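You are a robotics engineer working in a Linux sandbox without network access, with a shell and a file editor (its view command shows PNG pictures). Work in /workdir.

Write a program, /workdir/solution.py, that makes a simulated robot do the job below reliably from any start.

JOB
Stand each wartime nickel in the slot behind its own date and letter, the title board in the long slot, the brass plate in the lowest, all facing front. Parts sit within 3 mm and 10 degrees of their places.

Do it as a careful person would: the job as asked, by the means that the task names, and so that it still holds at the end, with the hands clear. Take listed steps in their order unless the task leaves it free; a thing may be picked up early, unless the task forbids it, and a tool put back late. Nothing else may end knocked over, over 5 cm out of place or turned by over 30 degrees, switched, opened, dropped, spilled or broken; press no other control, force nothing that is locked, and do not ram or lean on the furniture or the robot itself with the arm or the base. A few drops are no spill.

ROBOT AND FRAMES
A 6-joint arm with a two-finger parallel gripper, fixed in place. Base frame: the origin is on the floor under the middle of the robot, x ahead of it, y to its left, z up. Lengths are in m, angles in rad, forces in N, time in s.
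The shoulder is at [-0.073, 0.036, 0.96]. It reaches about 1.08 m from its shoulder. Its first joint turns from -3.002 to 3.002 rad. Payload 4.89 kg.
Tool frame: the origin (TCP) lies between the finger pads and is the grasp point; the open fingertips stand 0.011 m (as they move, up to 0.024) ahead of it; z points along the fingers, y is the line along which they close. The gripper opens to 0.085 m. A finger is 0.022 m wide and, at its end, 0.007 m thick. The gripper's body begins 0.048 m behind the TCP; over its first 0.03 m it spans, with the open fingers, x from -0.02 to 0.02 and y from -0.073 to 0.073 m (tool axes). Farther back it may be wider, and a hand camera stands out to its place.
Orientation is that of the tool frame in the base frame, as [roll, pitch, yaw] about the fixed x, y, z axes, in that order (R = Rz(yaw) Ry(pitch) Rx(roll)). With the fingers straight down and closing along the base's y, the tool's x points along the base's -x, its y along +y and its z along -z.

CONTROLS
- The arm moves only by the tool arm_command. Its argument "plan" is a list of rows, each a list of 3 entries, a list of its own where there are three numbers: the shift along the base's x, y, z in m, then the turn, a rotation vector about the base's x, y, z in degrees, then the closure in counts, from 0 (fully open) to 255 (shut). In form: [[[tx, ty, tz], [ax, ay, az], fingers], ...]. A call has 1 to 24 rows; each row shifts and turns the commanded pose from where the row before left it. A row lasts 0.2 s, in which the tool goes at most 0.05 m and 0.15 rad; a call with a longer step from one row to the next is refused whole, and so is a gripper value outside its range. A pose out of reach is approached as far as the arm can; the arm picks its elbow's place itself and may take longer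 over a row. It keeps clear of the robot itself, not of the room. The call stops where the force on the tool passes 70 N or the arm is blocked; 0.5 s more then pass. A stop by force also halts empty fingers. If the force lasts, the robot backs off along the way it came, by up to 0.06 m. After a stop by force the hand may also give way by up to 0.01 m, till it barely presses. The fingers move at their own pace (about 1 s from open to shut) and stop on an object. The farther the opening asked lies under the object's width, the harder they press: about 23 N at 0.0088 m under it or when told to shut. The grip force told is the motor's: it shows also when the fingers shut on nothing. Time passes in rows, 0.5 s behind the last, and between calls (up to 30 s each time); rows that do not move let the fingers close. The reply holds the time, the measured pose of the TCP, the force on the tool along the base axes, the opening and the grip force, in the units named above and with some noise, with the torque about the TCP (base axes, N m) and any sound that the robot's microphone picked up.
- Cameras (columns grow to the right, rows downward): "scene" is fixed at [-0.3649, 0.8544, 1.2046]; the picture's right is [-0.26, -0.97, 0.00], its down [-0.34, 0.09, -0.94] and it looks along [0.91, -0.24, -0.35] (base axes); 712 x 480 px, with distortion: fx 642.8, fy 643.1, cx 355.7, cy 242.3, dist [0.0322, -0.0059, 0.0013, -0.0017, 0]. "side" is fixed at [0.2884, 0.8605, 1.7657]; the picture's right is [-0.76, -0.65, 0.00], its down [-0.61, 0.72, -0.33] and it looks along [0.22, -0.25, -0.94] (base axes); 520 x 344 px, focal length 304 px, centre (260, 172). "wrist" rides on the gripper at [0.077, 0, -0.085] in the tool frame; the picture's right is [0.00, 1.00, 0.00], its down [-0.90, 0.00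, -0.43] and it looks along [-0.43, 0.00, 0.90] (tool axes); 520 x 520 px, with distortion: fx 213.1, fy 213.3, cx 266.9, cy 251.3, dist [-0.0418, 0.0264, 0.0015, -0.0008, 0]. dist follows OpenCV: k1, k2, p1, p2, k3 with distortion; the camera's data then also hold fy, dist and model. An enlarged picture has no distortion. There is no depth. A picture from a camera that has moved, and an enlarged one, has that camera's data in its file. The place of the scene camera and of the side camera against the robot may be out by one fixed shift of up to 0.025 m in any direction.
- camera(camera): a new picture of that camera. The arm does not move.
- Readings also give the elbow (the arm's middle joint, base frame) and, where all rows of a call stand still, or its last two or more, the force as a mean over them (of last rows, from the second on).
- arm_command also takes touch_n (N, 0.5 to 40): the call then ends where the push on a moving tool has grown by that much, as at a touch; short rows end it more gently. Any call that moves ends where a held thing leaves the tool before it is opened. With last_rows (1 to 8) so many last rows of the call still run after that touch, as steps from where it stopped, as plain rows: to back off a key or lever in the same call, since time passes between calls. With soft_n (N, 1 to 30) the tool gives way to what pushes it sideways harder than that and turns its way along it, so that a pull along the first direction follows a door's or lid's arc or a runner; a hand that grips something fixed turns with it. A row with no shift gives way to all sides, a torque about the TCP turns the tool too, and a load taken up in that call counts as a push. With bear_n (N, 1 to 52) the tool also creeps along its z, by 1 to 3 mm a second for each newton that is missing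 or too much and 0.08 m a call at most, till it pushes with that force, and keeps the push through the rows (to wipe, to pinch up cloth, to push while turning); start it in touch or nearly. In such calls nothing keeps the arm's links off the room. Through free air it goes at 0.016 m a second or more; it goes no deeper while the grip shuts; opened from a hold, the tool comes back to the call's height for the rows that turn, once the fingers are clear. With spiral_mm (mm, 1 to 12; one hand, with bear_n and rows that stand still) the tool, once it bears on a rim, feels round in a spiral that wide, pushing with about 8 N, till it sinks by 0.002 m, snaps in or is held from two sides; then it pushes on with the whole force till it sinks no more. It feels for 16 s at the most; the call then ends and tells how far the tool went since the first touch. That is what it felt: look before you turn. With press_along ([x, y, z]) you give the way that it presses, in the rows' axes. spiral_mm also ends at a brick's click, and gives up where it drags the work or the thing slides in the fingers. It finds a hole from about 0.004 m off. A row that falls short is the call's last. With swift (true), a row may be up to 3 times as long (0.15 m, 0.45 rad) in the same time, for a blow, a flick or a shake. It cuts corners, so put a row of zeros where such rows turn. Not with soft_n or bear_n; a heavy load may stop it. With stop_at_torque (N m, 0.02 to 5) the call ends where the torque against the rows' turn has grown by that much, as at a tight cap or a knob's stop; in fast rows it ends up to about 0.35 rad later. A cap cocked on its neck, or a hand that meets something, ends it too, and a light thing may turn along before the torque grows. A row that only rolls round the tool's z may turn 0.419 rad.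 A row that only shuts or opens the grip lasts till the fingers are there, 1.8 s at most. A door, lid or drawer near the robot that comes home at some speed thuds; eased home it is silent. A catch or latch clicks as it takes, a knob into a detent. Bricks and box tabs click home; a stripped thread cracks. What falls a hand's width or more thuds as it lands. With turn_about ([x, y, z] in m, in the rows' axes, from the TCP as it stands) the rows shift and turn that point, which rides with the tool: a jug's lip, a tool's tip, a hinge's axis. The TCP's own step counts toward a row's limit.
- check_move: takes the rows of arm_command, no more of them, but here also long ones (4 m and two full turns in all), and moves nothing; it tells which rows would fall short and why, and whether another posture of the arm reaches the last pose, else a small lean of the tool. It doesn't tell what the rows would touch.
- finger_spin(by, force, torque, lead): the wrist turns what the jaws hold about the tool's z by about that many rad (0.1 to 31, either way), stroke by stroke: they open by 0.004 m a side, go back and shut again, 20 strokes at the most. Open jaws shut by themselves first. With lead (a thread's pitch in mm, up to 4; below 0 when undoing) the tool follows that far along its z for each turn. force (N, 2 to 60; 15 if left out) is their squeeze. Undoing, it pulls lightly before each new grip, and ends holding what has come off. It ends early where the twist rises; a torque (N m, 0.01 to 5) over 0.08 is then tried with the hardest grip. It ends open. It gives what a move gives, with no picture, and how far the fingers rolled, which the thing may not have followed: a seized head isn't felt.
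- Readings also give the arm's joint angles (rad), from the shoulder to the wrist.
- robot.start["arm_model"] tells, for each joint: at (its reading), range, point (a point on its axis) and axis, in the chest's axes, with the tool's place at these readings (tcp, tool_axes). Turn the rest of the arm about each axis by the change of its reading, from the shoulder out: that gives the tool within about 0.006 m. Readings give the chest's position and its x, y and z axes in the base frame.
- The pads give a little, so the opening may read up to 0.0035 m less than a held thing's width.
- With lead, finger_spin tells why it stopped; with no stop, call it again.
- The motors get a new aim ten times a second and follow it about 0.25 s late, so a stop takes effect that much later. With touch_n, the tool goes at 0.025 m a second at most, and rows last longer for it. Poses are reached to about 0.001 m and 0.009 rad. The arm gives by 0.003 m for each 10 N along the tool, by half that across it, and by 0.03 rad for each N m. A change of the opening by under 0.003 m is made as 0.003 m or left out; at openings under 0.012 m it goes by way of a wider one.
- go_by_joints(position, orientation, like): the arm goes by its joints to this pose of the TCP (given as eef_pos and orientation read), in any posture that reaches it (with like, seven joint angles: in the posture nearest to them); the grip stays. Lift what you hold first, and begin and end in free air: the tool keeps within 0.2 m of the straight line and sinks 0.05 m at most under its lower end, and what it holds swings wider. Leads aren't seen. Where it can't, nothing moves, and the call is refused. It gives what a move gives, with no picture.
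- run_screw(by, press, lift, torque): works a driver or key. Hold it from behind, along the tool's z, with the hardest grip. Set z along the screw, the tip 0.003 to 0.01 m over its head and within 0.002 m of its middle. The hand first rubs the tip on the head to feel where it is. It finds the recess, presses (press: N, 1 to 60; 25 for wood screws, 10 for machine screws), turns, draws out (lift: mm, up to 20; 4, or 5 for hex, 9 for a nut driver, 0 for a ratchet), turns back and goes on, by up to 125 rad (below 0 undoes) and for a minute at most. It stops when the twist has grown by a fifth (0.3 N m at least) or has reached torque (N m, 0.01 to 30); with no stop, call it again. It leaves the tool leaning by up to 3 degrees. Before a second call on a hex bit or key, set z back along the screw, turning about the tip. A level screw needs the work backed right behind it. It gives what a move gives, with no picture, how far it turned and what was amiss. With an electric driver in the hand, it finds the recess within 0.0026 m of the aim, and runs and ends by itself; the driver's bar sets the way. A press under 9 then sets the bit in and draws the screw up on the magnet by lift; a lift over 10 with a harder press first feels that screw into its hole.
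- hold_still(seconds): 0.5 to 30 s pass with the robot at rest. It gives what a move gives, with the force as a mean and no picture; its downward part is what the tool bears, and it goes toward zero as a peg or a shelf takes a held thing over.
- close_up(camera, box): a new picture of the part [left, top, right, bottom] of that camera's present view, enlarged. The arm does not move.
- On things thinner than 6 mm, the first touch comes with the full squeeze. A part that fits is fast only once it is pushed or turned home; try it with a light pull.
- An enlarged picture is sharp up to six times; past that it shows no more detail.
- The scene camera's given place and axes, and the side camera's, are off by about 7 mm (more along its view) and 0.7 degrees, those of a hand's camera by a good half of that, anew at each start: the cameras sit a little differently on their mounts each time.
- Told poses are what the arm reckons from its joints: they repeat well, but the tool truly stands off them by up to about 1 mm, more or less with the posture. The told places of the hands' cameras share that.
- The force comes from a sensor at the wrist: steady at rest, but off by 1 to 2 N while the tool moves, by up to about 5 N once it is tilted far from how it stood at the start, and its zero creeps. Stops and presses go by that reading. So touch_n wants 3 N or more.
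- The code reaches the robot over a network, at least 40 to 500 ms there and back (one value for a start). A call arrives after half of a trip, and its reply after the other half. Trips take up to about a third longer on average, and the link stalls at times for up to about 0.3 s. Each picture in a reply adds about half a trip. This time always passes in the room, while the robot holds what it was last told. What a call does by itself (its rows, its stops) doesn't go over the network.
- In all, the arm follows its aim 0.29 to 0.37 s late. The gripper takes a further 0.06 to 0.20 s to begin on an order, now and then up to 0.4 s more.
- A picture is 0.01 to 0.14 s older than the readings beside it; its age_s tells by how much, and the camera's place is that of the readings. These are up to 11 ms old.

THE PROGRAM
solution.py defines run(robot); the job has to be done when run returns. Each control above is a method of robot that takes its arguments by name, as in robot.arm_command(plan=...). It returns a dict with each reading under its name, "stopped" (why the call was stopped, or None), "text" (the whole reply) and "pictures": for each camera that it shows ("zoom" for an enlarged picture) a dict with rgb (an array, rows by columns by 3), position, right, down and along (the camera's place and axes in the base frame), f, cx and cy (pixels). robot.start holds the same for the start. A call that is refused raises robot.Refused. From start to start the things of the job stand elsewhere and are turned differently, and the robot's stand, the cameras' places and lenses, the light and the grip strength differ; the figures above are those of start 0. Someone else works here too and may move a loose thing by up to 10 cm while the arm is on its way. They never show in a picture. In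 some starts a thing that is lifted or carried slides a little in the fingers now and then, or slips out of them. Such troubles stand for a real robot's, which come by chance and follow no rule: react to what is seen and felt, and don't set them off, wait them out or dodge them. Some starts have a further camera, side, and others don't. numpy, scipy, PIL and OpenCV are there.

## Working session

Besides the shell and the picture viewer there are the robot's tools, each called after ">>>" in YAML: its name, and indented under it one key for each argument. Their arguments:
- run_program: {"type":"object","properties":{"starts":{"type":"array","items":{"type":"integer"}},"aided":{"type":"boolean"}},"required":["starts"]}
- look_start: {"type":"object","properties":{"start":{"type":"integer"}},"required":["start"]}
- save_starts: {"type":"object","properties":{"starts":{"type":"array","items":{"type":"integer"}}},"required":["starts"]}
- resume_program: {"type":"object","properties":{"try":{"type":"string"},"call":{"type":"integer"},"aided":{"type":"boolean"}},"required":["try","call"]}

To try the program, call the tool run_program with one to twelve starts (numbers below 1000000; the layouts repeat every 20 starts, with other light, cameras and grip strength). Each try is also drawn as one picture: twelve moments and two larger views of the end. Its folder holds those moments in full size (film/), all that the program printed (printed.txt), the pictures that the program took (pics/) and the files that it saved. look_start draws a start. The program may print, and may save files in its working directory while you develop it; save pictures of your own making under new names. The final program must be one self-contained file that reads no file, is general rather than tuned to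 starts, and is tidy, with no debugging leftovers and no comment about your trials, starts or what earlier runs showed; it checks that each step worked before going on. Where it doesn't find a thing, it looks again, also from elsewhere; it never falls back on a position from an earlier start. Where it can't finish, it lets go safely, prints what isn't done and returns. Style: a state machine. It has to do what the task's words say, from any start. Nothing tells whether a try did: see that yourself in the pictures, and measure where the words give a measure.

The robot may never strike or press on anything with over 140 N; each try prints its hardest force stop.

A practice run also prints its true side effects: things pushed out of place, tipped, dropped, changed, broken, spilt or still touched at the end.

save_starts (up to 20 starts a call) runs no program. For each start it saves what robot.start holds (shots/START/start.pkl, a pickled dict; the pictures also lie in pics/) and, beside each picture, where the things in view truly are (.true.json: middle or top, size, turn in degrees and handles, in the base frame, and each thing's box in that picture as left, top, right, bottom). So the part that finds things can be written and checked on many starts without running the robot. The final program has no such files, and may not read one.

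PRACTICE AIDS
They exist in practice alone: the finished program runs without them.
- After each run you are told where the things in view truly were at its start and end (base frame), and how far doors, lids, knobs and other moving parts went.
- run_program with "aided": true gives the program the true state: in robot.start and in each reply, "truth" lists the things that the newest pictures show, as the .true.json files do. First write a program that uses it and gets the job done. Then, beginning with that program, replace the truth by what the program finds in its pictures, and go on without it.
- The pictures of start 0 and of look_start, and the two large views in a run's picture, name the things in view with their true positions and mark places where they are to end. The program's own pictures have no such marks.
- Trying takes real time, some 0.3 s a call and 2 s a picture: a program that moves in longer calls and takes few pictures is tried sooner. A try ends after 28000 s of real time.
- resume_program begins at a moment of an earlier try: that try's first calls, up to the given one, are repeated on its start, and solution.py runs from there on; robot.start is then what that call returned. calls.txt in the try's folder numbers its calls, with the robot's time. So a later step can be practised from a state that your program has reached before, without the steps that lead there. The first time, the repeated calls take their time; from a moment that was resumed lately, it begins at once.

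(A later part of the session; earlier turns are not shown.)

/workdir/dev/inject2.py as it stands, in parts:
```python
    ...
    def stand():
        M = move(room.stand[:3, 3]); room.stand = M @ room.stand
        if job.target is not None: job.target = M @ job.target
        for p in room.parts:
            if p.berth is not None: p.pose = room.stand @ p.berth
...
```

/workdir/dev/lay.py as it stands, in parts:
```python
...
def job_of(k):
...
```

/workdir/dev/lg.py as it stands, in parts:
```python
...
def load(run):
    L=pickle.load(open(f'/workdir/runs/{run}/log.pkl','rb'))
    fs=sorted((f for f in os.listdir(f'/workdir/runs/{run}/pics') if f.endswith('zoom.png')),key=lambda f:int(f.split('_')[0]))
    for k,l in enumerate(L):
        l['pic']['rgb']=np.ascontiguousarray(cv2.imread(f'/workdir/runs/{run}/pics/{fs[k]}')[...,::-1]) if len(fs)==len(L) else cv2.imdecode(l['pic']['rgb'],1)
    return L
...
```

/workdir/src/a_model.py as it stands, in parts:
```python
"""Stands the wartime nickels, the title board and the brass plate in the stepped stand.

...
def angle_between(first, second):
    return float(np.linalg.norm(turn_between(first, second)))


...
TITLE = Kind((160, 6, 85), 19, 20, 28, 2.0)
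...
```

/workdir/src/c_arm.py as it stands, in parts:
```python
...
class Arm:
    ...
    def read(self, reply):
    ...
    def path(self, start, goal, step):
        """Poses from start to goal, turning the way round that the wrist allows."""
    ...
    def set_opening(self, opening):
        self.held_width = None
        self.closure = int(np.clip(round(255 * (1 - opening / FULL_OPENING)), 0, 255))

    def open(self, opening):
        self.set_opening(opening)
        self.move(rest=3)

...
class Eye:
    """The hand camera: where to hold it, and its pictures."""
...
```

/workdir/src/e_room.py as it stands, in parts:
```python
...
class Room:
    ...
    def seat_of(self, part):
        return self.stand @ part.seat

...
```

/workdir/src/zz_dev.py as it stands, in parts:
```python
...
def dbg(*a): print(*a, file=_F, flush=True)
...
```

```bash
cd /workdir && cat dev/fallen.py dev/cover.py; for d in runs/020_* runs/041_* runs/015_* runs/018_*; do [ -f $d/dev.txt ] && grep -q "INJECT drop title" $d/dev.txt && { echo "== $d: $(cat $d/printed.txt | tail -1)"; grep -E "INJECT drop title|noted title|take title|lose title|put_back title" $d/dev.txt | cut -c1-130 | sed 's/placed=//; s/title board/T/; s/err\[.*\] yaw/yaw/' | awk '!/seen. \[/' | head -12; }; done 2>/dev/null | head -170
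```

```text
# collect real fallen poses (confirmed by truth) from logs -> dev/fallen.pkl
import sys,glob,pickle,numpy as np
out=[]
for d in sorted(glob.glob('/workdir/runs/01[2-9]_start*')+glob.glob('/workdir/runs/02*_start*')):
    try: L=pickle.load(open(d+'/log.pkl','rb'))
    except Exception: continue
    seen=[]
    for i,l in enumerate(L):
        for name,p in l['parts'].items():
            if not p.get('moved') or p['berth'] is not None or l['in_hand'] is not None and l['part']==name: continue
            F=p['pose'] if p['pose'] is not None else p['last']
            if F is None or any(n==name and np.linalg.norm(F[:3,3]-G[:3,3])<.012 for n,G in seen): continue
            key=name if name[0] in 'tb' else 'holder'
            T=[t for m in L[max(i-3,0):i+2] for t in m['truth'] or [] if key in t['name'] and np.linalg.norm(F[:3,3]-t['centre'])<.006]
            if not T or abs(F[2,1])<.12: continue
            seen.append((name,F)); m={k:v for k,v in l.items() if k not in('pic','truth')}
            out.append((d.split('/')[-1],l['n'],name,F,m))
pickle.dump(out,open('/workdir/dev/fallen.pkl','wb')); print(len(out),sum(o[2][0]=='t' for o in out),sum(o[2][0]=='b' for o in out))
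import sys,pickle,time; sys.path[:0]=['/workdir','/workdir/dev']
from lay import *
from b5 import room_of
sel=sys.argv[1]; ok=tot=0
for run,n,name,F,l in pickle.load(open('/workdir/dev/fallen.pkl','rb')):
    if not eval(sel): continue
    j=job_of(int(run.split('start')[1])%20); j.room=r=room_of(l); p=r.named[name]; p.pose=F; t=time.time()
    pl=j.planners[p.kind]; obs=r.fixtures()+r.others(p); take=pl.stance(F,obs,True); free=pl.stance(F,obs[:1],True)
    cost,g,b=j.plan(p); tot+=1; ok+=cost<np.inf; d=F[:3,3]-j.arm.base
    if len(sys.argv)>2 or cost==np.inf: print(run,n,name[:6],f"r{math.hypot(*d[:2]):.2f} z{F[2,3]:.3f} slope{math.degrees(math.acos(abs(F[2,1]))):.0f} x{math.degrees(math.asin(abs(F[2,0]))):.0f} inS{(inverse(r.stand)@F)[:2,3].round(2)} free{np.isfinite(free).sum()} take{np.isfinite(take).sum()} cost{cost:.0f}",gdesc(g,F) if cost<np.inf else '',f"{time.time()-t:.1f}s",flush=True)
print(ok,'of',tot)
== runs/020_start120: Not done: title board
[324-336 t655 c0.1] take T F cost=0.0 z=[-0.1  0.  -1. ] tilt=8 spare=20 w=0.006
    INJECT drop T sight_slot [196.7  83.6 260.1]
[338-338 t659 c0.0] lose T 
    noted T False seen0 at[703.3 492.9 779.2] up-1.00 yaw0.1 tilt89/90
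[354-363 t719 c0.9] take T 
    noted T False seen0 at[690.2 483.8 778.2] up-0.98 yaw0.1 tilt102/101
    noted T False seen0 at[690.1 483.8 778.1] up-0.98 yaw0.0 tilt102/101
    noted T False seen0 at[690.5 484.  778.1] up-0.98 yaw0.1 tilt101/101
    noted T False seen0 at[690.4 484.1 778.1] up-0.98 yaw-0.1 tilt101/101
    noted T False seen0 at[690.4 484.2 778.3] up-0.98 yaw0.0 tilt100/101
== runs/020_start122: Not done: title board
[308-318 t624 c0.1] take T F cost=0.0 z=[ 0.1  0.  -1. ] tilt=7 spare=26 w=0.0059
    INJECT drop T sight_slot [ 40.   55.8 264.6]
[320-320 t630 c0.0] lose T 
== runs/020_start124: All parts stand in their slots.
[411-416 t802 c0.1] take T F cost=0.0 z=[ 0.  0. -1.] tilt=0 spare=74 w=0.006
    INJECT drop T sight_slot [295.5 114.  254.4]
[418-418 t806 c0.0] lose T 
    noted T False seen5 at[759.8 463.2 810.4] up0.04 yaw-0.3 tilt2/0
[426-437 t845 c0.1] take T F cost=0.0 z=[ 0.  0. -1.] tilt=2 spare=68 w=0.006
    INJECT drop T sight_slot [167.8  89.2 256.5]
[439-439 t850 c0.0] lose T 
    noted T False seen5 at[708.8 508.7 830.5] up-0.01 yaw0.3 tilt1/0
[447-459 t889 c0.1] take T F cost=0.0 z=[ 0.  0. -1.] tilt=1 spare=92 w=0.006
== runs/020_start125: All parts stand in their slots.
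[476-481 t1242 c0.1] take T F cost=0.0 z=[ 0.  0. -1.] tilt=0 spare=121 w=0.0061
    INJECT drop T sight_slot [-21.   51.  256.4]
[483-483 t1249 c0.0] lose T 
    noted T False seen0 at[600.8 678.9 801.4] up-0.91 yaw0.1 tilt83/83
[500-511 t1312 c0.9] take T C cost=6.6 z=[-0.7 -0.7 -0. ] tilt=22 spare=154 w=0.0857
[556-566 t1464 c0.1] take T F cost=0.0 z=[-0.7  0.  -0.7] tilt=45 spare=133 w=0.0061
== runs/020_start127: Not done: title board
[300-304 t611 c0.1] take T F cost=0.0 z=[ 0.  0. -1.] tilt=0 spare=141 w=0.006
    INJECT drop T sight_slot [244.2  24.9 254.5]
[306-306 t615 c0.0] lose T 
    noted T False seen12 at[724.5 457.3 778.7] up0.94 yaw-0.0 tilt111/111
    noted T False seen12 at[724.5 457.2 779.2] up0.94 yaw-0.0 tilt110/111
[356-367 t760 c1.0] take T 
    noted T False seen12 at[723.2 451.3 780.3] up0.92 yaw-0.1 tilt113/113
    noted T False seen12 at[723.1 451.5 780.2] up0.92 yaw-0.1 tilt112/113
    noted T False seen12 at[723.2 451.4 780.2] up0.92 yaw-0.1 tilt112/113
    noted T False seen12 at[723.3 451.4 780.1] up0.92 yaw-0.1 tilt112/113
== runs/020_start128: All parts stand in their slots.
[285-297 t661 c0.1] take T F cost=0.0 z=[ 0.  0. -1.] tilt=0 spare=54 w=0.0061
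    INJECT drop T insert [-12.9  57.8 254. ]
[301-301 t670 c0.0] lose T 
    noted T False seen0 at[615.4 709.2 809.1] up-0.83 yaw0.2 tilt90/90
[318-325 t734 c0.9] take T C cost=6.6 z=[-0.8 -0.6 -0. ] tilt=18 spare=112 w=0.0847
[400-409 t913 c0.1] take T F cost=0.0 z=[-0.7  0.  -0.7] tilt=44 spare=43 w=0.0061
== runs/020_start129: All parts stand in their slots.
[291-299 t609 c0.1] take T F cost=0.0 z=[ 0.  0. -1.] tilt=0 spare=163 w=0.0061
    INJECT drop T sight_slot [307.1  55.6 255. ]
[301-301 t612 c0.0] lose T 
    noted T False seen3 at[730.  345.8 810.5] up-0.04 yaw-0.8 tilt2/0
[309-314 t648 c0.1] take T F cost=0.0 z=[ 0.  0. -1.] tilt=2 spare=171 w=0.0061
    INJECT drop T insert [ -7.9  69.  255.7]
[318-318 t657 c0.0] lose T 
    noted T False seen11 at[563.4 623.5 808.5] up0.84 yaw0.2 tilt90/90
[334-343 t716 c0.9] take T C cost=6.6 z=[-0.3  1.  -0. ] tilt=17 spare=50 w=0.0848
    noted T False seen9 at[621.9 269.2 780.9] up1.00 yaw-0.7 tilt89/90
[359-366 t786 c1.3] take T C cost=6.6 z=[-0.7  0.7 -0. ] tilt=45 spare=433 w=0.0853
[398-405 t872 c0.1] take T F cost=0.0 z=[-0.7  0.  -0.7] tilt=45 spare=138 w=0.0061
== runs/020_start132: All parts stand in their slots.
[311-317 t643 c0.1] take T F cost=0.0 z=[ 0.  0. -1.] tilt=0 spare=77 w=0.0061
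    INJECT drop T sight_slot [203.7  82.3 254.5]
[319-319 t648 c0.0] lose T 
    noted T False seen6 at[732.2 491.3 828.5] up0.01 yaw-0.4 tilt1/0
[387-396 t823 c0.1] take T F cost=0.0 z=[ 0.  0. -1.] tilt=0 spare=77 w=0.0061
== runs/020_start133: All parts stand in their slots.
[312-320 t667 c0.1] take T F cost=0.0 z=[ 0.  0. -1.] tilt=0 spare=147 w=0.0059
    INJECT drop T sight_slot [-95.9 230.6 258.4]
[322-322 t672 c0.0] lose T 
    noted T False seen0 at[672.8 333.1 783.8] up-0.99 yaw0.0 tilt100/99
[330-344 t722 c0.9] take T C cost=7.2 z=[ 0.6 -0.8  0. ] tilt=36 spare=231 w=0.0851
[371-379 t800 c0.0] put_back T 
    noted T False seen0 at[673.9 339.5 784.2] up-0.99 yaw0.6 tilt98/99
[387-401 t852 c1.3] take T C cost=6.6 z=[ 0.6 -0.8  0. ] tilt=36 spare=221 w=0.0858
    noted T False seen3 at[528.4 437.4 896.9] up0.05 yaw1.8 tilt90/90
    noted T False seen5 at[529.4 434.7 892.4] up0.07 yaw-0.4 tilt90/90
[418-427 t906 c0.1] take T F cost=0.0 z=[ 0.7  0.  -0.7] tilt=45 spare=469 w=0.0059
== runs/020_start135: SystemError: dev budget spent
[734-739 t1623 c0.1] take T F cost=0.0 z=[ 0.  0. -1.] tilt=0 spare=72 w=0.0059
    INJECT drop T sight_slot [311.3  96.3 220.3]
[741-741 t1626 c0.0] lose T 
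    noted T False seen6 at[835.  325.9 809.2] up0.01 yaw0.5 tilt0/0
[750-763 t1676 c0.1] take T F cost=0.0 z=[ 0.  0. -1.] tilt=0 spare=74 w=0.0059
    INJECT drop T sight_slot [211.5  82.3 255.9]
[765-765 t1681 c0.0] lose T 
    noted T False seen6 at[832.9 327.3 809.4] up0.01 yaw-0.4 tilt0/0
[782-791 t1741 c0.1] take T F cost=0.0 z=[ 0.  0. -1.] tilt=0 spare=74 w=0.0059
    INJECT drop T insert [-14.7  60.9 255.1]
[795-795 t1749 c0.0] lose T 
== runs/041_start520: Not done: title board, brass plate
[473-481 t1172 c0.1] take T F cost=0.0 z=[ 0.  0. -1.] tilt=0 spare=20 w=0.0059
    INJECT drop T insert [  1.9  64.  255.2]
[485-485 t1181 c0.0] lose T 
    noted T False seen12 at[660.5 758.5 801.9] up0.91 yaw-0.5 tilt97/97
[502-509 t1250 c1.1] take T C cost=6.0 z=[-0.7  0.7 -0. ] tilt=23 spare=37 w=0.0857
    noted T False seen0 at[1048.9  435.9  772. ] up-0.92 yaw20.7 tilt69/90
    noted T False seen0 at[1047.8  430.2  779.8] up-0.96 yaw16.2 tilt74/90
    noted T False seen0 at[1047.8  430.   780.1] up-0.97 yaw16.2 tilt75/90
== runs/041_start521: Not done: 1944 P
[982-990 t2575 c0.1] take T F cost=0.0 z=[ 0.  0. -1.] tilt=0 spare=85 w=0.006
    INJECT drop T sight_slot [157.6  53.3 254. ]
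[992-992 t2580 c0.0] lose T 
    noted T False seen6 at[736.1 459.8 829.2] up0.01 yaw0.1 tilt0/0
[1028-1040 t2703 c0.1] take T F cost=0.0 z=[ 0.  0. -1.] tilt=1 spare=92 w=0.006
== runs/041_start522: Not done: 1943 P
[963-973 t2129 c0.1] take T F cost=0.0 z=[ 0.1  0.  -1. ] tilt=7 spare=28 w=0.006
    INJECT drop T insert [  0.   61.8 262.2]
[977-977 t2138 c0.0] lose T 
    noted T False seen12 at[638.2 725.6 808. ] up0.84 yaw-0.4 tilt90/90
[994-1007 t2204 c1.1] take T C cost=6.0 z=[-0.7  0.7 -0. ] tilt=12 spare=39 w=0.0849
    noted T False seen10 at[675.9 413.7 780.7] up1.00 yaw-0.7 tilt91/90
[1024-1037 t2284 c1.4] take T C cost=6.0 z=[0.6 0.8 0. ] tilt=38 spare=103 w=0.0851
[1103-1108 t2424 c0.1] take T F cost=0.0 z=[ 0.5  0.  -0.9] tilt=60 spare=29 w=0.006
== runs/041_start523: Not done: title board
[588-599 t1504 c0.1] take T F cost=0.0 z=[ 0.  0. -1.] tilt=2 spare=10 w=0.0059
    INJECT drop T sight_slot [ -8.5 224.8 255.4]
[601-601 t1509 c0.0] lose T 
    noted T False seen12 at[834.2 441.  786.4] up0.92 yaw-0.3 tilt67/67
    noted T False seen11 at[834.1 441.  786.4] up0.92 yaw-0.3 tilt67/67
    noted T False seen12 at[834.1 441.  786.2] up0.92 yaw-0.3 tilt67/67
    noted T False seen12 at[834.1 440.9 786.7] up0.92 yaw-0.4 tilt67/67
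    noted T False seen11 at[834.1 440.9 786.5] up0.92 yaw-0.3 tilt67/67
== runs/041_start524: All parts stand in their slots.
[334-345 t721 c0.1] take T F cost=0.0 z=[ 0.  0. -1.] tilt=0 spare=78 w=0.006
    INJECT drop T insert [  1.4  65.8 254.6]
[349-349 t730 c0.0] lose T 
    noted T False seen12 at[656.3 661.6 804.5] up0.89 yaw0.0 tilt108/109
[366-376 t802 c1.6] take T C cost=6.0 z=[-0.9  0.5 -0. ] tilt=44 spare=129 w=0.0853
[415-425 t905 c0.1] take T F cost=0.0 z=[-0.9  0.  -0.5] tilt=30 spare=23 w=0.006
== runs/041_start525: All parts stand in their slots.
[403-411 t878 c0.1] take T F cost=0.0 z=[ 0.  0. -1.] tilt=0 spare=120 w=0.0061
    INJECT drop T sight_slot [ 32.   54.9 254.3]
[413-413 t884 c0.0] lose T 
    noted T False seen0 at[528.8 483.2 820.6] up-0.67 yaw0.3 tilt90/90
[448-451 t980 c0.1] take T 
    noted T False seen0 at[532.6 483.9 818. ] up-0.69 yaw0.3 tilt89/90
[459-465 t1017 c0.1] take T F cost=0.6 z=[ 0.7  0.  -0.7] tilt=59 spare=328 w=0.0061
== runs/041_start532: All parts stand in their slots.
[535-547 t1195 c0.1] take T F cost=0.0 z=[ 0.  0. -1.] tilt=0 spare=85 w=0.006
    INJECT drop T sight_slot [ 67.7  60.6 255.4]
[549-549 t1201 c0.0] lose T 
    noted T False seen0 at[554.6 486.4 808.8] up-0.86 yaw1.0 tilt101/101
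[642-653 t1481 c0.9] take T C cost=6.0 z=[-0.5 -0.9 -0. ] tilt=59 spare=252 w=0.0852
    noted T False seen3 at[547.2 696.9 891.8] up0.05 yaw-1.8 tilt90/90
    noted T False seen3 at[547.3 696.9 892.2] up0.05 yaw-1.9 tilt90/90
[674-684 t1557 c0.1] take T F cost=0.0 z=[-0.7  0.  -0.7] tilt=45 spare=108 w=0.006
== runs/041_start533: Not done: brass plate
[485-490 t1159 c0.1] take T F cost=0.0 z=[ 0.  0. -1.] tilt=0 spare=150 w=0.0059
    INJECT drop T sight_slot [-59.9 167.6 257.5]
[492-492 t1166 c0.0] lose T 
    noted T False seen0 at[706.9 503.  800.9] up-0.88 yaw0.8 tilt91/90
[528-536 t1290 c1.5] take T C cost=6.0 z=[-0.8 -0.6 -0. ] tilt=24 spare=172 w=0.0851
    noted T False seen5 at[528.8 435.1 892. ] up0.06 yaw0.4 tilt90/90
[598-606 t1456 c0.1] take T F cost=0.3 z=[-0.7  0.  -0.7] tilt=45 spare=41 w=0.0059
== runs/041_start534: All parts stand in their slots.
[407-414 t925 c0.1] take T F cost=0.0 z=[ 0.  0. -1.] tilt=1 spare=95 w=0.0059
    INJECT drop T sight_slot [  1.1 309.3 253.6]
[416-416 t928 c0.0] lose T 
    noted T False seen5 at[804.2 343.7 808. ] up0.01 yaw0.3 tilt0/0
[424-429 t963 c0.1] take T F cost=0.0 z=[ 0.  0. -1.] tilt=1 spare=93 w=0.0059
== runs/041_start535: All parts stand in their slots.
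[443-451 t1001 c0.1] take T F cost=0.0 z=[ 0.  0. -1.] tilt=0 spare=72 w=0.0059
    INJECT drop T sight_slot [311.7  94.7 254.2]
[453-453 t1005 c0.0] lose T 
    noted T False seen6 at[836.7 327.7 809.2] up0.01 yaw0.1 tilt0/0
[462-471 t1049 c0.1] take T F cost=0.0 z=[ 0.  0. -1.] tilt=0 spare=72 w=0.0059
```

```bash
cd /workdir && python3 - <<'E'
import glob,pickle,numpy as np
for d in sorted(glob.glob('runs/0[1-4]*_start*')):
    try: L=pickle.load(open(d+'/log.pkl','rb'))
    except Exception: continue
    seen=[]
    for l in L:
        if not isinstance(l,dict): continue
        for t in l.get('truth') or []:
            if ('holder' in t['name'] or 'title' in t['name'] or 'brass' in t['name']) and t['centre'][2]<.7:
                c=np.array(t['centre'])
                if not any(np.linalg.norm(c-s)<.02 for s in seen):
                    seen.append(c); print(d[5:],t['name'][:8],c.round(3),'r=%.2f'%np.hypot(c[0]-.06,c[1]),'tilt',t.get('tilt'))
E
python3 - <<'E'
import pickle
s=pickle.load(open('/workdir/shots/0/start.pkl','rb'))
print(s['arm_model'])
E
```

```text
011_start2 wartime  [-0.897  0.419  0.003] r=1.04 tilt 90
012_start5 brass pl [0.306 0.114 0.002] r=0.27 tilt 90
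018_start70 title bo [ 0.501 -0.155  0.003] r=0.47 tilt 90
018_start79 wartime  [0.22  0.182 0.025] r=0.24 tilt 0
020_start122 title bo [ 0.123 -0.234  0.03 ] r=0.24 tilt 48
020_start122 title bo [ 0.135 -0.247  0.003] r=0.26 tilt 90
027_start334 wartime  [0.398 0.531 0.025] r=0.63 tilt 0
029_start413 wartime  [0.169 0.08  0.049] r=0.14 tilt 90
031_start432 wartime  [0.292 0.116 0.003] r=0.26 tilt 90
031_start432 wartime  [0.164 0.227 0.003] r=0.25 tilt 90
031_start435 wartime  [0.506 0.337 0.003] r=0.56 tilt 90
031_start436 wartime  [ 0.284 -0.143  0.003] r=0.27 tilt 90
031_start437 wartime  [0.356 0.081 0.003] r=0.31 tilt 90
031_start437 wartime  [0.597 0.804 0.003] r=0.97 tilt 90
031_start440 wartime  [-0.381  0.506  0.003] r=0.67 tilt 90
031_start440 wartime  [0.498 0.645 0.003] r=0.78 tilt 90
033_start444 wartime  [0.28  0.669 0.003] r=0.70 tilt 90
033_start445 wartime  [0.084 0.349 0.003] r=0.35 tilt 90
033_start447 wartime  [-0.133  0.137  0.049] r=0.24 tilt 90
033_start449 wartime  [0.134 0.252 0.003] r=0.26 tilt 90
033_start449 wartime  [ 0.375 -0.221  0.003] r=0.38 tilt 90
041_start520 title bo [ 0.546 -0.097  0.003] r=0.50 tilt 90
041_start521 wartime  [-0.025  0.184  0.049] r=0.20 tilt 90
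041_start522 wartime  [ 0.189 -0.205  0.003] r=0.24 tilt 90
041_start537 wartime  [0.175 0.302 0.003] r=0.32 tilt 90
{'at': [1.30446, 0.11205, 0.0, 1.51076, 1.62316, 1.56975, 1.30463], 'range': [[-2.96706, 2.96706], [-1.65806, 1.95477], [0.0, 0.0], [0.03491, 2.86234], [-1.15192, 4.76475], [-2.96706, 2.96706], [-3.05433, 3.05433]], 'point': [[0.06, 0.0, 0.0], [-0.0731, 0.0363, 0.0], [-0.0731, 0.0363, 0.0], [0.0657, 0.0477, 0.4223], [0.1688, 0.4253, 0.402], [0.0462, 0.4588, 0.402], [0.0725, 0.5553, 0.3021]], 'axis': [[0.0, 0.0, 1.0], [-0.9648, 0.2631, 0.0], [0.0, 0.0, 0.0], [-0.9648, 0.2631, 0.0], [0.9648, -0.2631, 0.0], [-0.2631, -0.9648, -0.0005], [-0.0008, 0.0008, -1.0]], 'slides': [False, False, False, False, False, False, False], 'tcp': [0.0723, 0.5554, 0.16], 'tool_axes': [[-1.0, 0.0002, 0.0008], [0.0002, 1.0, 0.0008], [-0.0008, 0.0008, -1.0]]}
```

```bash
cd /workdir && cat dev/lay.py | head -50; sed -n 318,326p runs/045_start560/calls.txt; cat build.py; ls shots | tr '\n' ' ' | cut -c1-200
```

```text
import sys,pickle,time,copy; sys.path.insert(0,'/workdir')
import solution as S
from solution import *
import kin
np.set_printoptions(precision=2,suppress=True,linewidth=200)
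class R: 
    Refused=KeyboardInterrupt
    def __init__(s,k): s.start=pickle.load(open(f'/workdir/shots/{k}/start.pkl','rb'))
LEFT={"1944 D":(-80,-134),"1942 S":(0,-134),"1945 D":(80,-134),"1943 D":(-80,-68),"1945 S":(0,-68),"1943 S":(80,-68)}
RIGHT={"1945 P":(-80,-134),"1943 P":(0,-134),"1944 S":(80,-134),"1942 P":(-80,-68),"1944 P":(0,-68)}
_P={}
_Pl=S.Planner
def _mk(arm,kind,g):
    if g.__name__!="grasps_of": return _Pl(arm,kind,g)
    if kind not in _P: _P[kind]=_Pl(arm,kind,g)
    p=copy.copy(_P[kind]); p.arm=arm; return p
S.Planner=_mk
def job_of(k):
    j=Job(R(k)); r=j.room; T=kin.truth(k); f=lambda n:[t for t in T if n in t['name']]
    st=f('stand')[0]; r.table=.76; r.stand=upright([*st['centre'][:2],.76],st['yaw']*DEG)
    P=r.named
    for i,d in enumerate(DATES): P[d].mouth=LABELS[i]+LABEL_TO_SLOT
    for name,arr in(('brass plate',LEFT),('title board',RIGHT)):
        t=f(name)
        if not t: print('missing',name); continue
        t=t[0]; F=upright(t['centre'],t['yaw']*DEG); P[name].pose=P[name].rest=F
        for d,(x,y) in arr.items():
            G=F@pose([x*MM,y*MM,0]); G[2,3]=.793
            h=min(f('holder'),key=lambda h:np.linalg.norm(h['centre']-G[:3,3]))
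            if np.linalg.norm(h['centre']-G[:3,3])<.006: G=upright(h['centre'],h['yaw']*DEG)
            P[d].pose=P[d].rest=G
    return j
def gdesc(g,F=None):
    z=g.tool[:3,2]; s=('F' if g.by_faces else 'E' if g.force==12 else 'C')
    return s+(f"{math.degrees(math.acos(-(F@g.tool)[2,2])):.0f}" if F is not None else '')
def simulate(j,verbose=True):
    out=[]; tot=0
    for it in range(40):
        st=j.choose()
        if st.__name__!='sight_part': break
        p=j.part; cost,g,b=j.plan(p); F=p.pose
        p.pose=b; p.berth=inverse(j.room.stand)@b if j.room.in_stand(b) else None; p.moved=True; p.placed=np.allclose(b,j.room.seat_of(p))
        out.append(f"{p.name[2:6] if p.kind is HOLDER else p.name[:2]}:{gdesc(g,F)}>{gdesc(g,p.pose)[1:]}:{cost:.0f}{'' if p.placed else '*' if j.room.in_stand(b) else '^' if is_upright(b) else '_'}")
    return st.__name__,out
318 673.8 s arm_command
319 675.0 s arm_command
320 676.8 s arm_command
321 678.5 s arm_command
322 681.2 s arm_command
323 684.6 s arm_command
324 684.7 s close_up
325 686.9 s arm_command
326 687.0 s close_up
import sys,glob,textwrap
dev=len(sys.argv)>1
src=''.join(open(f).read() for f in sorted(glob.glob('/workdir/src/*.py')) if dev or 'zz_' not in f)
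src=src.replace('@SHEET@','\n'.join(textwrap.wrap(open('/workdir/dev/sheet.txt').read(),100)))
if len(sys.argv)>2: src+='\n'+open(sys.argv[2]).read()
open('/workdir/solution.py','w').write(src)
0 1 10 11 12 126 13 14 140 141 142 143 144 145 146 147 148 149 15 150 151 152 153 154 155 16 166 17 18 186 19 2 206 3 300 301 302 303 304 305 306 307 308 309 310 311 312 313 314 315 316 317 318 319 32
```

```bash
cd /workdir && sed -n '/def ways_to_shove/,/def shove/p' old/src_v6_shove/f_job.py; grep -n "shove" old/src_v6_shove/*.py; grep -h "shove" runs/018_*/dev.txt | head -20; for d in runs/018_*; do grep -q shove $d/dev.txt && { echo $d; tail -1 $d/printed.txt; }; done
```

```text
    def ways_to_shove(self, part):
        """The pushes along a part's own axes, as (cost, tool's pose, shift).

        None ends much nearer the robot than the stand is, for there the table ends.
        """
        start, obstacles = part.pose, self.room.fixtures() + self.room.others(part)
        nearest = min(self.arm.radius(self.room.stand), self.arm.radius(start) - 0.03)
        for axis, sign in itertools.product((0, 2), (-1, 1)):
            along = sign * start[:3, axis]
            if abs(along[2]) > 0.8:
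                continue
            way, edge = heading(bearing(along)), start[:3, 3] - along * part.kind.size[axis] / 2
            planner = Planner(self.arm, part.kind,
                              pushes_of(start, edge, way, self.arm.outward(edge)))
            costs = planner.stance(start, obstacles, True)
            for travel in np.linspace(0.2, 1, 5) * min(2 * part.kind.size[0], 0.14):
                frame = shifted(start, way * travel)
                costs = np.maximum(costs, planner.stance(frame, obstacles, True))
                if costs.min() == math.inf or self.arm.radius(frame) < nearest:
                    break
                body = carry(shifted(frame, UP * 2 * MM), lattice(0.9 * part.kind.size, 13))
                blocked = clearances(body, obstacles) < -1.5 * MM
                cost = math.inf if blocked else self.plan(part, frame)[0] + 20 * travel
                guess = self.chance.uniform(0, 15) + 200 * self.arm.radius(frame) - 100 * travel
                yield min(cost, guess), start @ planner.tools[costs.argmin()], way * travel
                if blocked:
                    break

    def shove(self):
old/src_v6_shove/f_job.py:288:        return self.shove if self.part.moved and self.part.berth is None else self.search
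old/src_v6_shove/f_job.py:494:    def ways_to_shove(self, part):
old/src_v6_shove/f_job.py:522:    def shove(self):
old/src_v6_shove/f_job.py:525:        cost, tool, shift = min(self.ways_to_shove(part), key=lambda option: option[0],
old/src_v6_shove/zz_dev.py:59:            if name == "shove": extra = f"to {p.pose[:3, 3] * 1000}"
[1237-1243 t3035 c2.1] shove title board to [415.  849.9 786.2]
[1251-1257 t3077 c1.7] shove title board to [415.8 873.7 779.7]
[1266-1273 t3128 c2.1] shove title board to [436.8 920.5 778.5]
[1282-1289 t3181 c2.5] shove title board to [468.3 931.  773.8]
  File "solution.py", line 1930, in shove
[554-560 t1276 c1.3] shove title board to [743.8 456.9 779.1]
[570-576 t1323 c0.4] shove title board to [729.9 429.1 779.3]
[585-592 t1368 c1.0] shove title board to [713.2 444.3 779.6]
[600-606 t1404 c0.4] shove title board to [710.1 442.9 779.3]
[616-622 t1446 c0.4] shove title board to [708.2 445.2 779.3]
[630-637 t1485 c0.4] shove title board to [692.7 413.7 778.5]
[645-652 t1525 c2.1] shove title board to [677.  391.1 779.6]
[660-666 t1564 c1.8] shove title board to [606.8 446.8 775.8]
[571-578 t1261 c1.8] shove title board to [1063.7  354.2  779.5]
[615-622 t1374 c0.1] shove title board to [1081.5  340.3  773.6]
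[630-636 t1409 c0.1] shove title board to [1093.4  327.7  771.3]
[681-687 t1533 c0.1] shove title board to [1111.5  314.5  770.2]
[695-695 t1545 c0.0] shove title board to [1101.1  323.4  766.9]
[704-704 t1562 c0.0] shove title board to [1099.9  323.3  768.6]
[713-713 t1579 c0.0] shove title board to [1100.4  322.7  768.8]
runs/018_start60
SystemError: dev budget spent
runs/018_start63
Not done: title board
runs/018_start64
Not done: title board
runs/018_start66
SystemError: dev budget spent
runs/018_start70
ValueError: matmul: Input operand 1 has a mismatch in its core dimension 0, with gufunc signature (n?,k),(k,m?)->(n?,m?) (size 0 is different from 4)
runs/018_start71
Not done: title board, brass plate
runs/018_start74
Not done: title board
runs/018_start79
Not done: 1942 P
```

```bash
cd /workdir && cat > dev/from_truth.py <<'E'
# resume without a log: calibrate anew, rests from the layout's truth, parts in the stand by looking
import pickle as _p2
_RESTS = @RESTS@
_E0 = Eye.__init__
def _E1(self, arm):
    for cam in ("wrist", "scene"): arm.robot.start["pictures"].update(arm.robot.r.camera(camera=cam)["pictures"])
    _E0(self, arm)
Eye.__init__ = _E1
def _first(job):
    room, arm, spy = job.room, job.arm, job.robot
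    arm.set_opening(arm.opening)
    survey0 = job.survey
    def survey():
        key = min(_RESTS, key=lambda k: np.linalg.norm(np.array(_RESTS[k]["stand"])[:3, 3] - room.stand[:3, 3]) + angle_between(np.array(_RESTS[k]["stand"]), room.stand))
        dbg("layout", key)
        for p in room.parts:
            p.rest = np.array(_RESTS[key][p.name]); p.moved = True
            if p.kind is TITLE: p.last = p.rest; p.read = False
            else: p.berth = p.seat; p.pose = room.seat_of(p); p.placed = True
        job.inspect = job.finish
        return job.choose
    job.survey = survey
    mv = arm.move
    def move(*a, **k):
        ok = mv(*a, **k)
        if spy.state in ("take", "drag"):
            rep = spy.r.camera(camera="side" if "side" in spy.start["pictures"] else "scene") if False else spy.last
            T = [t for t in rep.get("truth") or [] if "title" in t["name"]]
            dbg("      move", spy.n, ok, arm.tool[:3, 3] * 1000, f"w{arm.opening * 1000:.1f}", spy.last["force"], T and (T[0]["centre"], T[0]["yaw"], T[0]["tilt"]))
        return ok
    arm.move = move
    return job.find_stand
E
cat > dev/mktruth.py <<'E'
import sys; sys.path[:0]=['/workdir','/workdir/dev']
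from lay import *
R={}
for k in map(int,sys.argv[1:]):
    j=job_of(k); R[k]={p.name:p.rest.tolist() for p in j.room.parts}; R[k]['stand']=j.room.stand.tolist()
open('/workdir/dev/x.py','w').write(open('/workdir/dev/from_truth.py').read().replace('@RESTS@',repr(R)))
E
python3 dev/mktruth.py 0 && python3 build.py dev dev/x.py
```

```text
(no output)
```

>>> resume_program:
  try: "045_start560"
  call: 324
  aided: true

```text
start 560: the program crashed; ended at 752 s after 27 calls; force stops 0; side effects: none; picture: runs/047_start560/film.png
truly, at the start (base frame, m): stepped coin stand middle [0.515, 0.667, 0.795], turned -49.0 degrees; wartime nickel holder middle [0.675, 0.543, 0.793], turned -43.0 degrees; wartime nickel holder middle [0.271, 0.825, 0.793], turned -44.0 degrees; wartime nickel holder middle [0.688, 0.44, 0.793], turned -43.0 degrees; wartime nickel holder middle [0.26, 0.928, 0.793], turned -44.0 degrees; wartime nickel holder middle [0.374, 0.816, 0.793], turned -44.0 degrees; wartime nickel holder middle [0.733, 0.488, 0.793], turned -43.0 degrees; wartime nickel holder middle [0.214, 0.881, 0.793], turned -44.0 degrees; wartime nickel holder middle [0.63, 0.495, 0.793], turned -43.0 degrees; wartime nickel holder middle [0.746, 0.385, 0.793], turned -43.0 degrees; wartime nickel holder middle [0.328, 0.769, 0.793], turned -44.0 degrees; wartime nickel holder middle [0.317, 0.872, 0.793], turned -44.0 degrees; title board middle [0.782, 0.539, 0.81], turned -43.0 degrees; brass plate middle [0.366, 0.922, 0.782], turned -44.0 degrees
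truly, at the end (base frame, m): stepped coin stand middle [0.515, 0.667, 0.795], turned -49.0 degrees; wartime nickel holder middle [0.418, 0.709, 0.806], turned -49.0 degrees; wartime nickel holder middle [0.459, 0.661, 0.806], turned -49.0 degrees; wartime nickel holder middle [0.5, 0.613, 0.806], turned -49.0 degrees; wartime nickel holder middle [0.542, 0.566, 0.806], turned -50.0 degrees; wartime nickel holder middle [0.454, 0.74, 0.826], turned -50.0 degrees; wartime nickel holder middle [0.495, 0.692, 0.826], turned -49.0 degrees; wartime nickel holder middle [0.537, 0.645, 0.826], turned -50.0 degrees; wartime nickel holder middle [0.578, 0.597, 0.826], turned -49.0 degrees; wartime nickel holder middle [0.511, 0.748, 0.846], turned -49.0 degrees; wartime nickel holder middle [0.553, 0.7, 0.846], turned -49.0 degrees; wartime nickel holder middle [0.594, 0.652, 0.846], turned -49.0 degrees; title board middle [0.753, 0.567, 0.791], turned -51.0 degrees; brass plate middle [0.366, 0.922, 0.782], turned -44.0 degrees; second nickel board middle [0.735, 0.49, 0.774], turned -43.0 degrees; coin tray middle [1.036, 0.442, 0.773], turned -45.0 degrees
truly, parts that move: scale tare button slides from 0 (shut) to 2 (open) mm: -0 at the start, -0 to -0 on the way, -0 at the end
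Traceback (most recent call last):
  File "solution.py", line 2027, in run
    state = job.step(state); p = job.part; extra = ""
  File "solution.py", line 1473, in step
    return state()
  File "solution.py", line 1657, in search
    found = self.locate(part, spot)
  File "solution.py", line 1671, in locate
    found = self.room.spot_part(views, part, spot)
  File "solution.py", line 1422, in spot_part
    or self.by_outline(views, part, near, sum(glimpses, [])))
       ~~~~~~~~~~~~~~~^^^^^^^^^^^^^^^^^^^^^^^^^^^^^^^^^^^^^^
  File "solution.py", line 1403, in by_outline
    evidence = [Evidence(view, part, self.others(part)) for view in views]
                ~~~~~~~~^^^^^^^^^^^^^^^^^^^^^^^^^^^^^^^
  File "solution.py", line 609, in __init__
    red, yellow, light = np.moveaxis(self.shades - part.shade.astype(np.float32), 2, 0)
                                                   ^^^^^^^^^^^^^^^^^
AttributeError: 'NoneType' object has no attribute 'astype'
```

```bash
cd /workdir && python3 - <<'E'
import pickle
L=pickle.load(open('runs/046_start560/log.pkl','rb'))
sh=L[-1]['parts']['title board']['shade']; print(sh)
s=open('dev/from_truth.py').read()
s=s.replace('p.moved = True\n','p.moved = True; p.shade = np.array(%r)\n'%sh.tolist(),1)
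open('dev/from_truth.py','w').write(s)
E
python3 dev/mktruth.py 0 && python3 build.py dev dev/x.py
```

```text
[0.15287416 0.05434931 3.9842024 ]Traceback (most recent call last):
  File "/workdir/dev/mktruth.py", line 5, in <module>
    j=job_of(k); R[k]={p.name:p.rest.tolist() for p in j.room.parts}; R[k]['stand']=j.room.stand.tolist()
  File "/workdir/dev/lay.py", line 19, in job_of
    j=Job(R(k)); r=j.room; T=kin.truth(k); f=lambda n:[t for t in T if n in t['name']]
  File "/workdir/solution.py", line 1446, in __init__
    self.eye = Eye(self.arm)
               ~~~^^^^^^^^^^
  File "/workdir/solution.py", line 2047, in _E1
    for cam in ("wrist", "scene"): arm.robot.start["pictures"].update(arm.robot.r.camera(camera=cam)["pictures"])
                                                                      ^^^^^^^^^^^
AttributeError: 'R' object has no attribute 'r'
```

>>> resume_program:
  try: "045_start560"
  call: 324
  aided: true

```text
start 560: the program crashed; ended at 750 s after 27 calls; force stops 0; side effects: none; picture: runs/048_start560/film.png
truly, at the start (base frame, m): stepped coin stand middle [0.515, 0.667, 0.795], turned -49.0 degrees; wartime nickel holder middle [0.675, 0.543, 0.793], turned -43.0 degrees; wartime nickel holder middle [0.271, 0.825, 0.793], turned -44.0 degrees; wartime nickel holder middle [0.688, 0.44, 0.793], turned -43.0 degrees; wartime nickel holder middle [0.26, 0.928, 0.793], turned -44.0 degrees; wartime nickel holder middle [0.374, 0.816, 0.793], turned -44.0 degrees; wartime nickel holder middle [0.733, 0.488, 0.793], turned -43.0 degrees; wartime nickel holder middle [0.214, 0.881, 0.793], turned -44.0 degrees; wartime nickel holder middle [0.63, 0.495, 0.793], turned -43.0 degrees; wartime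 nickel holder middle [0.746, 0.385, 0.793], turned -43.0 degrees; wartime nickel holder middle [0.328, 0.769, 0.793], turned -44.0 degrees; wartime nickel holder middle [0.317, 0.872, 0.793], turned -44.0 degrees; title board middle [0.782, 0.539, 0.81], turned -43.0 degrees; brass plate middle [0.366, 0.922, 0.782], turned -44.0 degrees
truly, at the end (base frame, m): stepped coin stand middle [0.515, 0.667, 0.795], turned -49.0 degrees; wartime nickel holder middle [0.418, 0.709, 0.806], turned -49.0 degrees; wartime nickel holder middle [0.459, 0.661, 0.806], turned -49.0 degrees; wartime nickel holder middle [0.5, 0.613, 0.806], turned -49.0 degrees; wartime nickel holder middle [0.542, 0.566, 0.806], turned -50.0 degrees; wartime nickel holder middle [0.454, 0.74, 0.826], turned -50.0 degrees; wartime nickel holder middle [0.495, 0.692, 0.826], turned -49.0 degrees; wartime nickel holder middle [0.537, 0.645, 0.826], turned -50.0 degrees; wartime nickel holder middle [0.578, 0.597, 0.826], turned -49.0 degrees; wartime nickel holder middle [0.511, 0.748, 0.846], turned -49.0 degrees; wartime nickel holder middle [0.553, 0.7, 0.846], turned -49.0 degrees; wartime nickel holder middle [0.594, 0.652, 0.846], turned -49.0 degrees; title board middle [0.753, 0.567, 0.791], turned -51.0 degrees; brass plate middle [0.366, 0.922, 0.782], turned -44.0 degrees; second nickel board middle [0.735, 0.49, 0.774], turned -43.0 degrees; coin tray middle [1.036, 0.442, 0.773], turned -45.0 degrees
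Traceback (most recent call last):
  File "solution.py", line 2027, in run
    state = job.step(state); p = job.part; extra = ""
  File "solution.py", line 1473, in step
    return state()
  File "solution.py", line 1657, in search
    found = self.locate(part, spot)
  File "solution.py", line 1671, in locate
    found = self.room.spot_part(views, part, spot)
  File "solution.py", line 1422, in spot_part
    or self.by_outline(views, part, near, sum(glimpses, [])))
       ~~~~~~~~~~~~~~~^^^^^^^^^^^^^^^^^^^^^^^^^^^^^^^^^^^^^^
  File "solution.py", line 1403, in by_outline
    evidence = [Evidence(view, part, self.others(part)) for view in views]
                ~~~~~~~~^^^^^^^^^^^^^^^^^^^^^^^^^^^^^^^
  File "solution.py", line 609, in __init__
    red, yellow, light = np.moveaxis(self.shades - part.shade.astype(np.float32), 2, 0)
                                                   ^^^^^^^^^^^^^^^^^
AttributeError: 'NoneType' object has no attribute 'astype'
```

```bash
cd /workdir && cut -c1-200 runs/048_start560/dev.txt | head -70
```

```text
[0-2 t688 c1.1] find_stand   err[-2.5  6.6 -8.9] yaw-0.2 tilt0/0 [518.2 672.9 751.1] -49.21
[2-14 t718 c5.7] calibrate  mount[ -2.6  -1.2 -11.6  -6.4   3.1  -6.1] table 0.7606 err[-1.   1.1  0.6] yaw0.1 tilt0/0 [515.2 668.5 760.6] -48.92
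layout 0
[14-14 t718 c0.0] survey  missing ['title board']
[14-14 t718 c0.0] choose title board title board
Traceback (most recent call last):
  File "solution.py", line 2027, in run
    state = job.step(state); p = job.part; extra = ""
  File "solution.py", line 1473, in step
    return state()
  File "solution.py", line 1657, in search
    found = self.locate(part, spot)
  File "solution.py", line 1671, in locate
    found = self.room.spot_part(views, part, spot)
  File "solution.py", line 1422, in spot_part
    or self.by_outline(views, part, near, sum(glimpses, [])))
       ~~~~~~~~~~~~~~~^^^^^^^^^^^^^^^^^^^^^^^^^^^^^^^^^^^^^^
  File "solution.py", line 1403, in by_outline
    evidence = [Evidence(view, part, self.others(part)) for view in views]
                ~~~~~~~~^^^^^^^^^^^^^^^^^^^^^^^^^^^^^^^
  File "solution.py", line 609, in __init__
    red, yellow, light = np.moveaxis(self.shades - part.shade.astype(np.float32), 2, 0)
                                                   ^^^^^^^^^^^^^^^^^
AttributeError: 'NoneType' object has no attribute 'astype'
```

```bash
cd /workdir && python3 build.py && python3 dev/mktruth.py 0 && python3 build.py dev dev/x.py && grep -c "p.shade = np" solution.py
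```

```text
1
```

>>> resume_program:
  try: "045_start560"
  call: 324
  aided: true

```text
start 560: the program ran to its end; ended at 916 s after 97 calls; force stops 0; side effects: none; picture: runs/049_start560/film.png
truly, at the start (base frame, m): stepped coin stand middle [0.515, 0.667, 0.795], turned -49.0 degrees; wartime nickel holder middle [0.675, 0.543, 0.793], turned -43.0 degrees; wartime nickel holder middle [0.271, 0.825, 0.793], turned -44.0 degrees; wartime nickel holder middle [0.688, 0.44, 0.793], turned -43.0 degrees; wartime nickel holder middle [0.26, 0.928, 0.793], turned -44.0 degrees; wartime nickel holder middle [0.374, 0.816, 0.793], turned -44.0 degrees; wartime nickel holder middle [0.733, 0.488, 0.793], turned -43.0 degrees; wartime nickel holder middle [0.214, 0.881, 0.793], turned -44.0 degrees; wartime nickel holder middle [0.63, 0.495, 0.793], turned -43.0 degrees; wartime nickel holder middle [0.746, 0.385, 0.793], turned -43.0 degrees; wartime nickel holder middle [0.328, 0.769, 0.793], turned -44.0 degrees; wartime nickel holder middle [0.317, 0.872, 0.793], turned -44.0 degrees; title board middle [0.782, 0.539, 0.81], turned -43.0 degrees; brass plate middle [0.366, 0.922, 0.782], turned -44.0 degrees
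truly, at the end (base frame, m): stepped coin stand middle [0.515, 0.667, 0.795], turned -49.0 degrees; wartime nickel holder middle [0.418, 0.709, 0.806], turned -49.0 degrees; wartime nickel holder middle [0.459, 0.661, 0.806], turned -49.0 degrees; wartime nickel holder middle [0.5, 0.613, 0.806], turned -49.0 degrees; wartime nickel holder middle [0.542, 0.566, 0.806], turned -50.0 degrees; wartime nickel holder middle [0.454, 0.74, 0.826], turned -50.0 degrees; wartime nickel holder middle [0.495, 0.692, 0.826], turned -49.0 degrees; wartime nickel holder middle [0.537, 0.645, 0.826], turned -50.0 degrees; wartime nickel holder middle [0.578, 0.597, 0.826], turned -49.0 degrees; wartime nickel holder middle [0.511, 0.748, 0.846], turned -49.0 degrees; wartime nickel holder middle [0.553, 0.7, 0.846], turned -49.0 degrees; wartime nickel holder middle [0.594, 0.652, 0.846], turned -49.0 degrees; title board middle [0.765, 0.578, 0.786], turned -44.0 degrees; brass plate middle [0.366, 0.922, 0.782], turned -44.0 degrees; second nickel board middle [0.734, 0.488, 0.774], turned -43.0 degrees; nickel middle [1.004, 0.453, 0.765], turned -45.0 degrees
Not done: title board
```

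```bash
cd /workdir && cut -c1-200 runs/049_start560/dev.txt | head -70
```

```text
[0-2 t688 c1.1] find_stand   err[-2.7  6.8 -9.2] yaw-0.3 tilt0/0 [518.2 673.2 750.7] -49.26
[2-14 t719 c6.6] calibrate  mount[ -2.7  -1.2 -11.6  -6.2   3.2  -6. ] table 0.7607 err[-1.   1.1  0.7] yaw0.1 tilt0/0 [515.2 668.5 760.7] -48.93
layout 0
[14-14 t719 c0.0] survey  missing ['title board']
[14-14 t719 c0.0] choose title board title board
    outline 0.89 [753.2 568.  791.5]
    noted title board placed=False seen10 at[752.  566.6 792.4] up1.00 err[-0.4 -1.4 -1. ] yaw0.7 tilt91/90
[14-25 t750 c3.9] search title board 
[25-25 t750 c0.0] sight_part title board err[-0.4 -1.4 -1. ] yaw0.7 tilt91/90
      move 26 True [711.9 558.6 918. ] w85.2 [0.0, -2.1, -0.5] ([0.753, 0.567, 0.791], -51.0, 90)
      move 27 True [721.6 566.5 835.5] w85.2 [-0.4, -1.6, -0.3] ([0.753, 0.567, 0.791], -51.0, 90)
      move 28 True [721.6 566.4 835.4] w85.2 [-0.6, -1.7, -0.3] ([0.753, 0.567, 0.791], -51.0, 90)
      move 29 True [721.6 566.4 835.4] w85.2 [-0.4, -2.0, -0.4] ([0.753, 0.567, 0.791], -51.0, 90)
      move 30 True [721.  567.3 835.2] w85.2 [-0.3, -1.9, -0.5] ([0.753, 0.567, 0.791], -51.0, 90)
      move 31 True [721.  567.3 835.3] w85.2 [-0.2, -2.0, -0.4] ([0.753, 0.567, 0.791], -51.0, 90)
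      move 32 False [730.1 550.8 813.2] w85.2 [0.0, -1.4, 0.6] ([0.755, 0.567, 0.796], -49.0, 122)
      move 33 True [730.  550.9 813.2] w85.2 [0.1, -1.6, 0.7] ([0.755, 0.567, 0.795], -49.0, 122)
      move 34 True [718.6 570.7 841.6] w85.2 [-0.2, -1.8, -0.9] ([0.754, 0.569, 0.791], -50.0, 90)
[25-34 t776 c1.2] take title board 
[34-34 t776 c0.0] sight_part title board err[-0.4 -1.4 -1. ] yaw0.7 tilt91/90
    outline 0.89 [753.5 569.9 791. ]
    noted title board placed=False seen10 at[752.6 568.4 792.1] up1.00 err[-0.5 -1.1 -1.5] yaw0.3 tilt91/90
[34-43 t793 c3.5] search title board 
[43-43 t793 c0.0] sight_part title board err[-0.5 -1.1 -1.5] yaw0.3 tilt91/90
      move 45 True [714.7 555.8 917.3] w85.2 [-0.5, -1.4, 0.0] ([0.754, 0.569, 0.791], -50.0, 90)
      move 46 True [725.1 564.8 835.7] w85.2 [-0.6, -1.5, 0.1] ([0.754, 0.569, 0.791], -50.0, 90)
      move 47 True [725.  564.8 836.8] w85.2 [-0.6, -1.7, 0.0] ([0.754, 0.569, 0.791], -50.0, 90)
      move 48 True [725.  564.8 837.9] w85.2 [-0.7, -1.8, -0.1] ([0.754, 0.569, 0.791], -50.0, 90)
      move 49 True [725.  564.8 837.9] w85.2 [-0.8, -1.7, -0.3] ([0.754, 0.569, 0.791], -50.0, 90)
      move 50 True [725.2 564.8 836.9] w85.2 [-0.5, -1.7, -0.4] ([0.754, 0.569, 0.791], -50.0, 90)
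      move 51 False [733.  551.4 810.3] w85.2 [-0.4, -1.5, 0.1] ([0.758, 0.571, 0.793], -47.0, 129)
      move 52 True [732.8 551.4 810.5] w85.2 [-0.4, -1.5, -0.1] ([0.758, 0.571, 0.793], -47.0, 129)
      move 53 True [724.1 567.9 840.9] w85.2 [-0.5, -1.3, -0.6] ([0.765, 0.578, 0.786], -44.0, 123)
[43-53 t826 c1.2] take title board 
[53-53 t826 c0.0] sight_part title board err[-0.5 -1.1 -1.5] yaw0.3 tilt91/90
    outline 0.84 [765.2 579.1 786. ]
    noted title board placed=False seen12 at[764.  577.7 788.1] up0.84 err[-0.5 -1.3 -1.8] yaw0.0 tilt123/123
[53-62 t843 c3.9] search title board 
[62-62 t843 c2.5] choose title board title board
    outline 0.91 [764.8 579.3 784.9]
    noted title board placed=False seen12 at[763.8 577.9 787.6] up0.84 err[-0.7 -0.8 -1.7] yaw0.0 tilt123/123
[62-70 t861 c3.2] search title board 
[70-70 t861 c1.9] choose title board title board
    outline 0.91 [764.9 578.7 785.9]
    noted title board placed=False seen12 at[764.  577.7 787.9] up0.84 err[-0.5 -1.1 -1.8] yaw0.0 tilt123/123
[70-78 t881 c4.3] search title board 
[78-78 t881 c2.5] choose title board title board
    outline 0.93 [764.9 579.2 785.2]
    noted title board placed=False seen12 at[763.9 577.8 787.6] up0.84 err[-0.7 -0.9 -1.6] yaw0.0 tilt123/123
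[78-86 t898 c3.5] search title board 
[86-86 t898 c2.0] choose title board title board
    outline 0.92 [765.  579.1 785.7]
    noted title board placed=False seen12 at[763.9 577.7 787.7] up0.84 err[-0.5 -0.9 -1.7] yaw0.0 tilt123/123
[86-94 t912 c2.5] search title board 
[94-94 t912 c0.0] choose title board title board
[94-95 t916 c0.0] finish title board 
```

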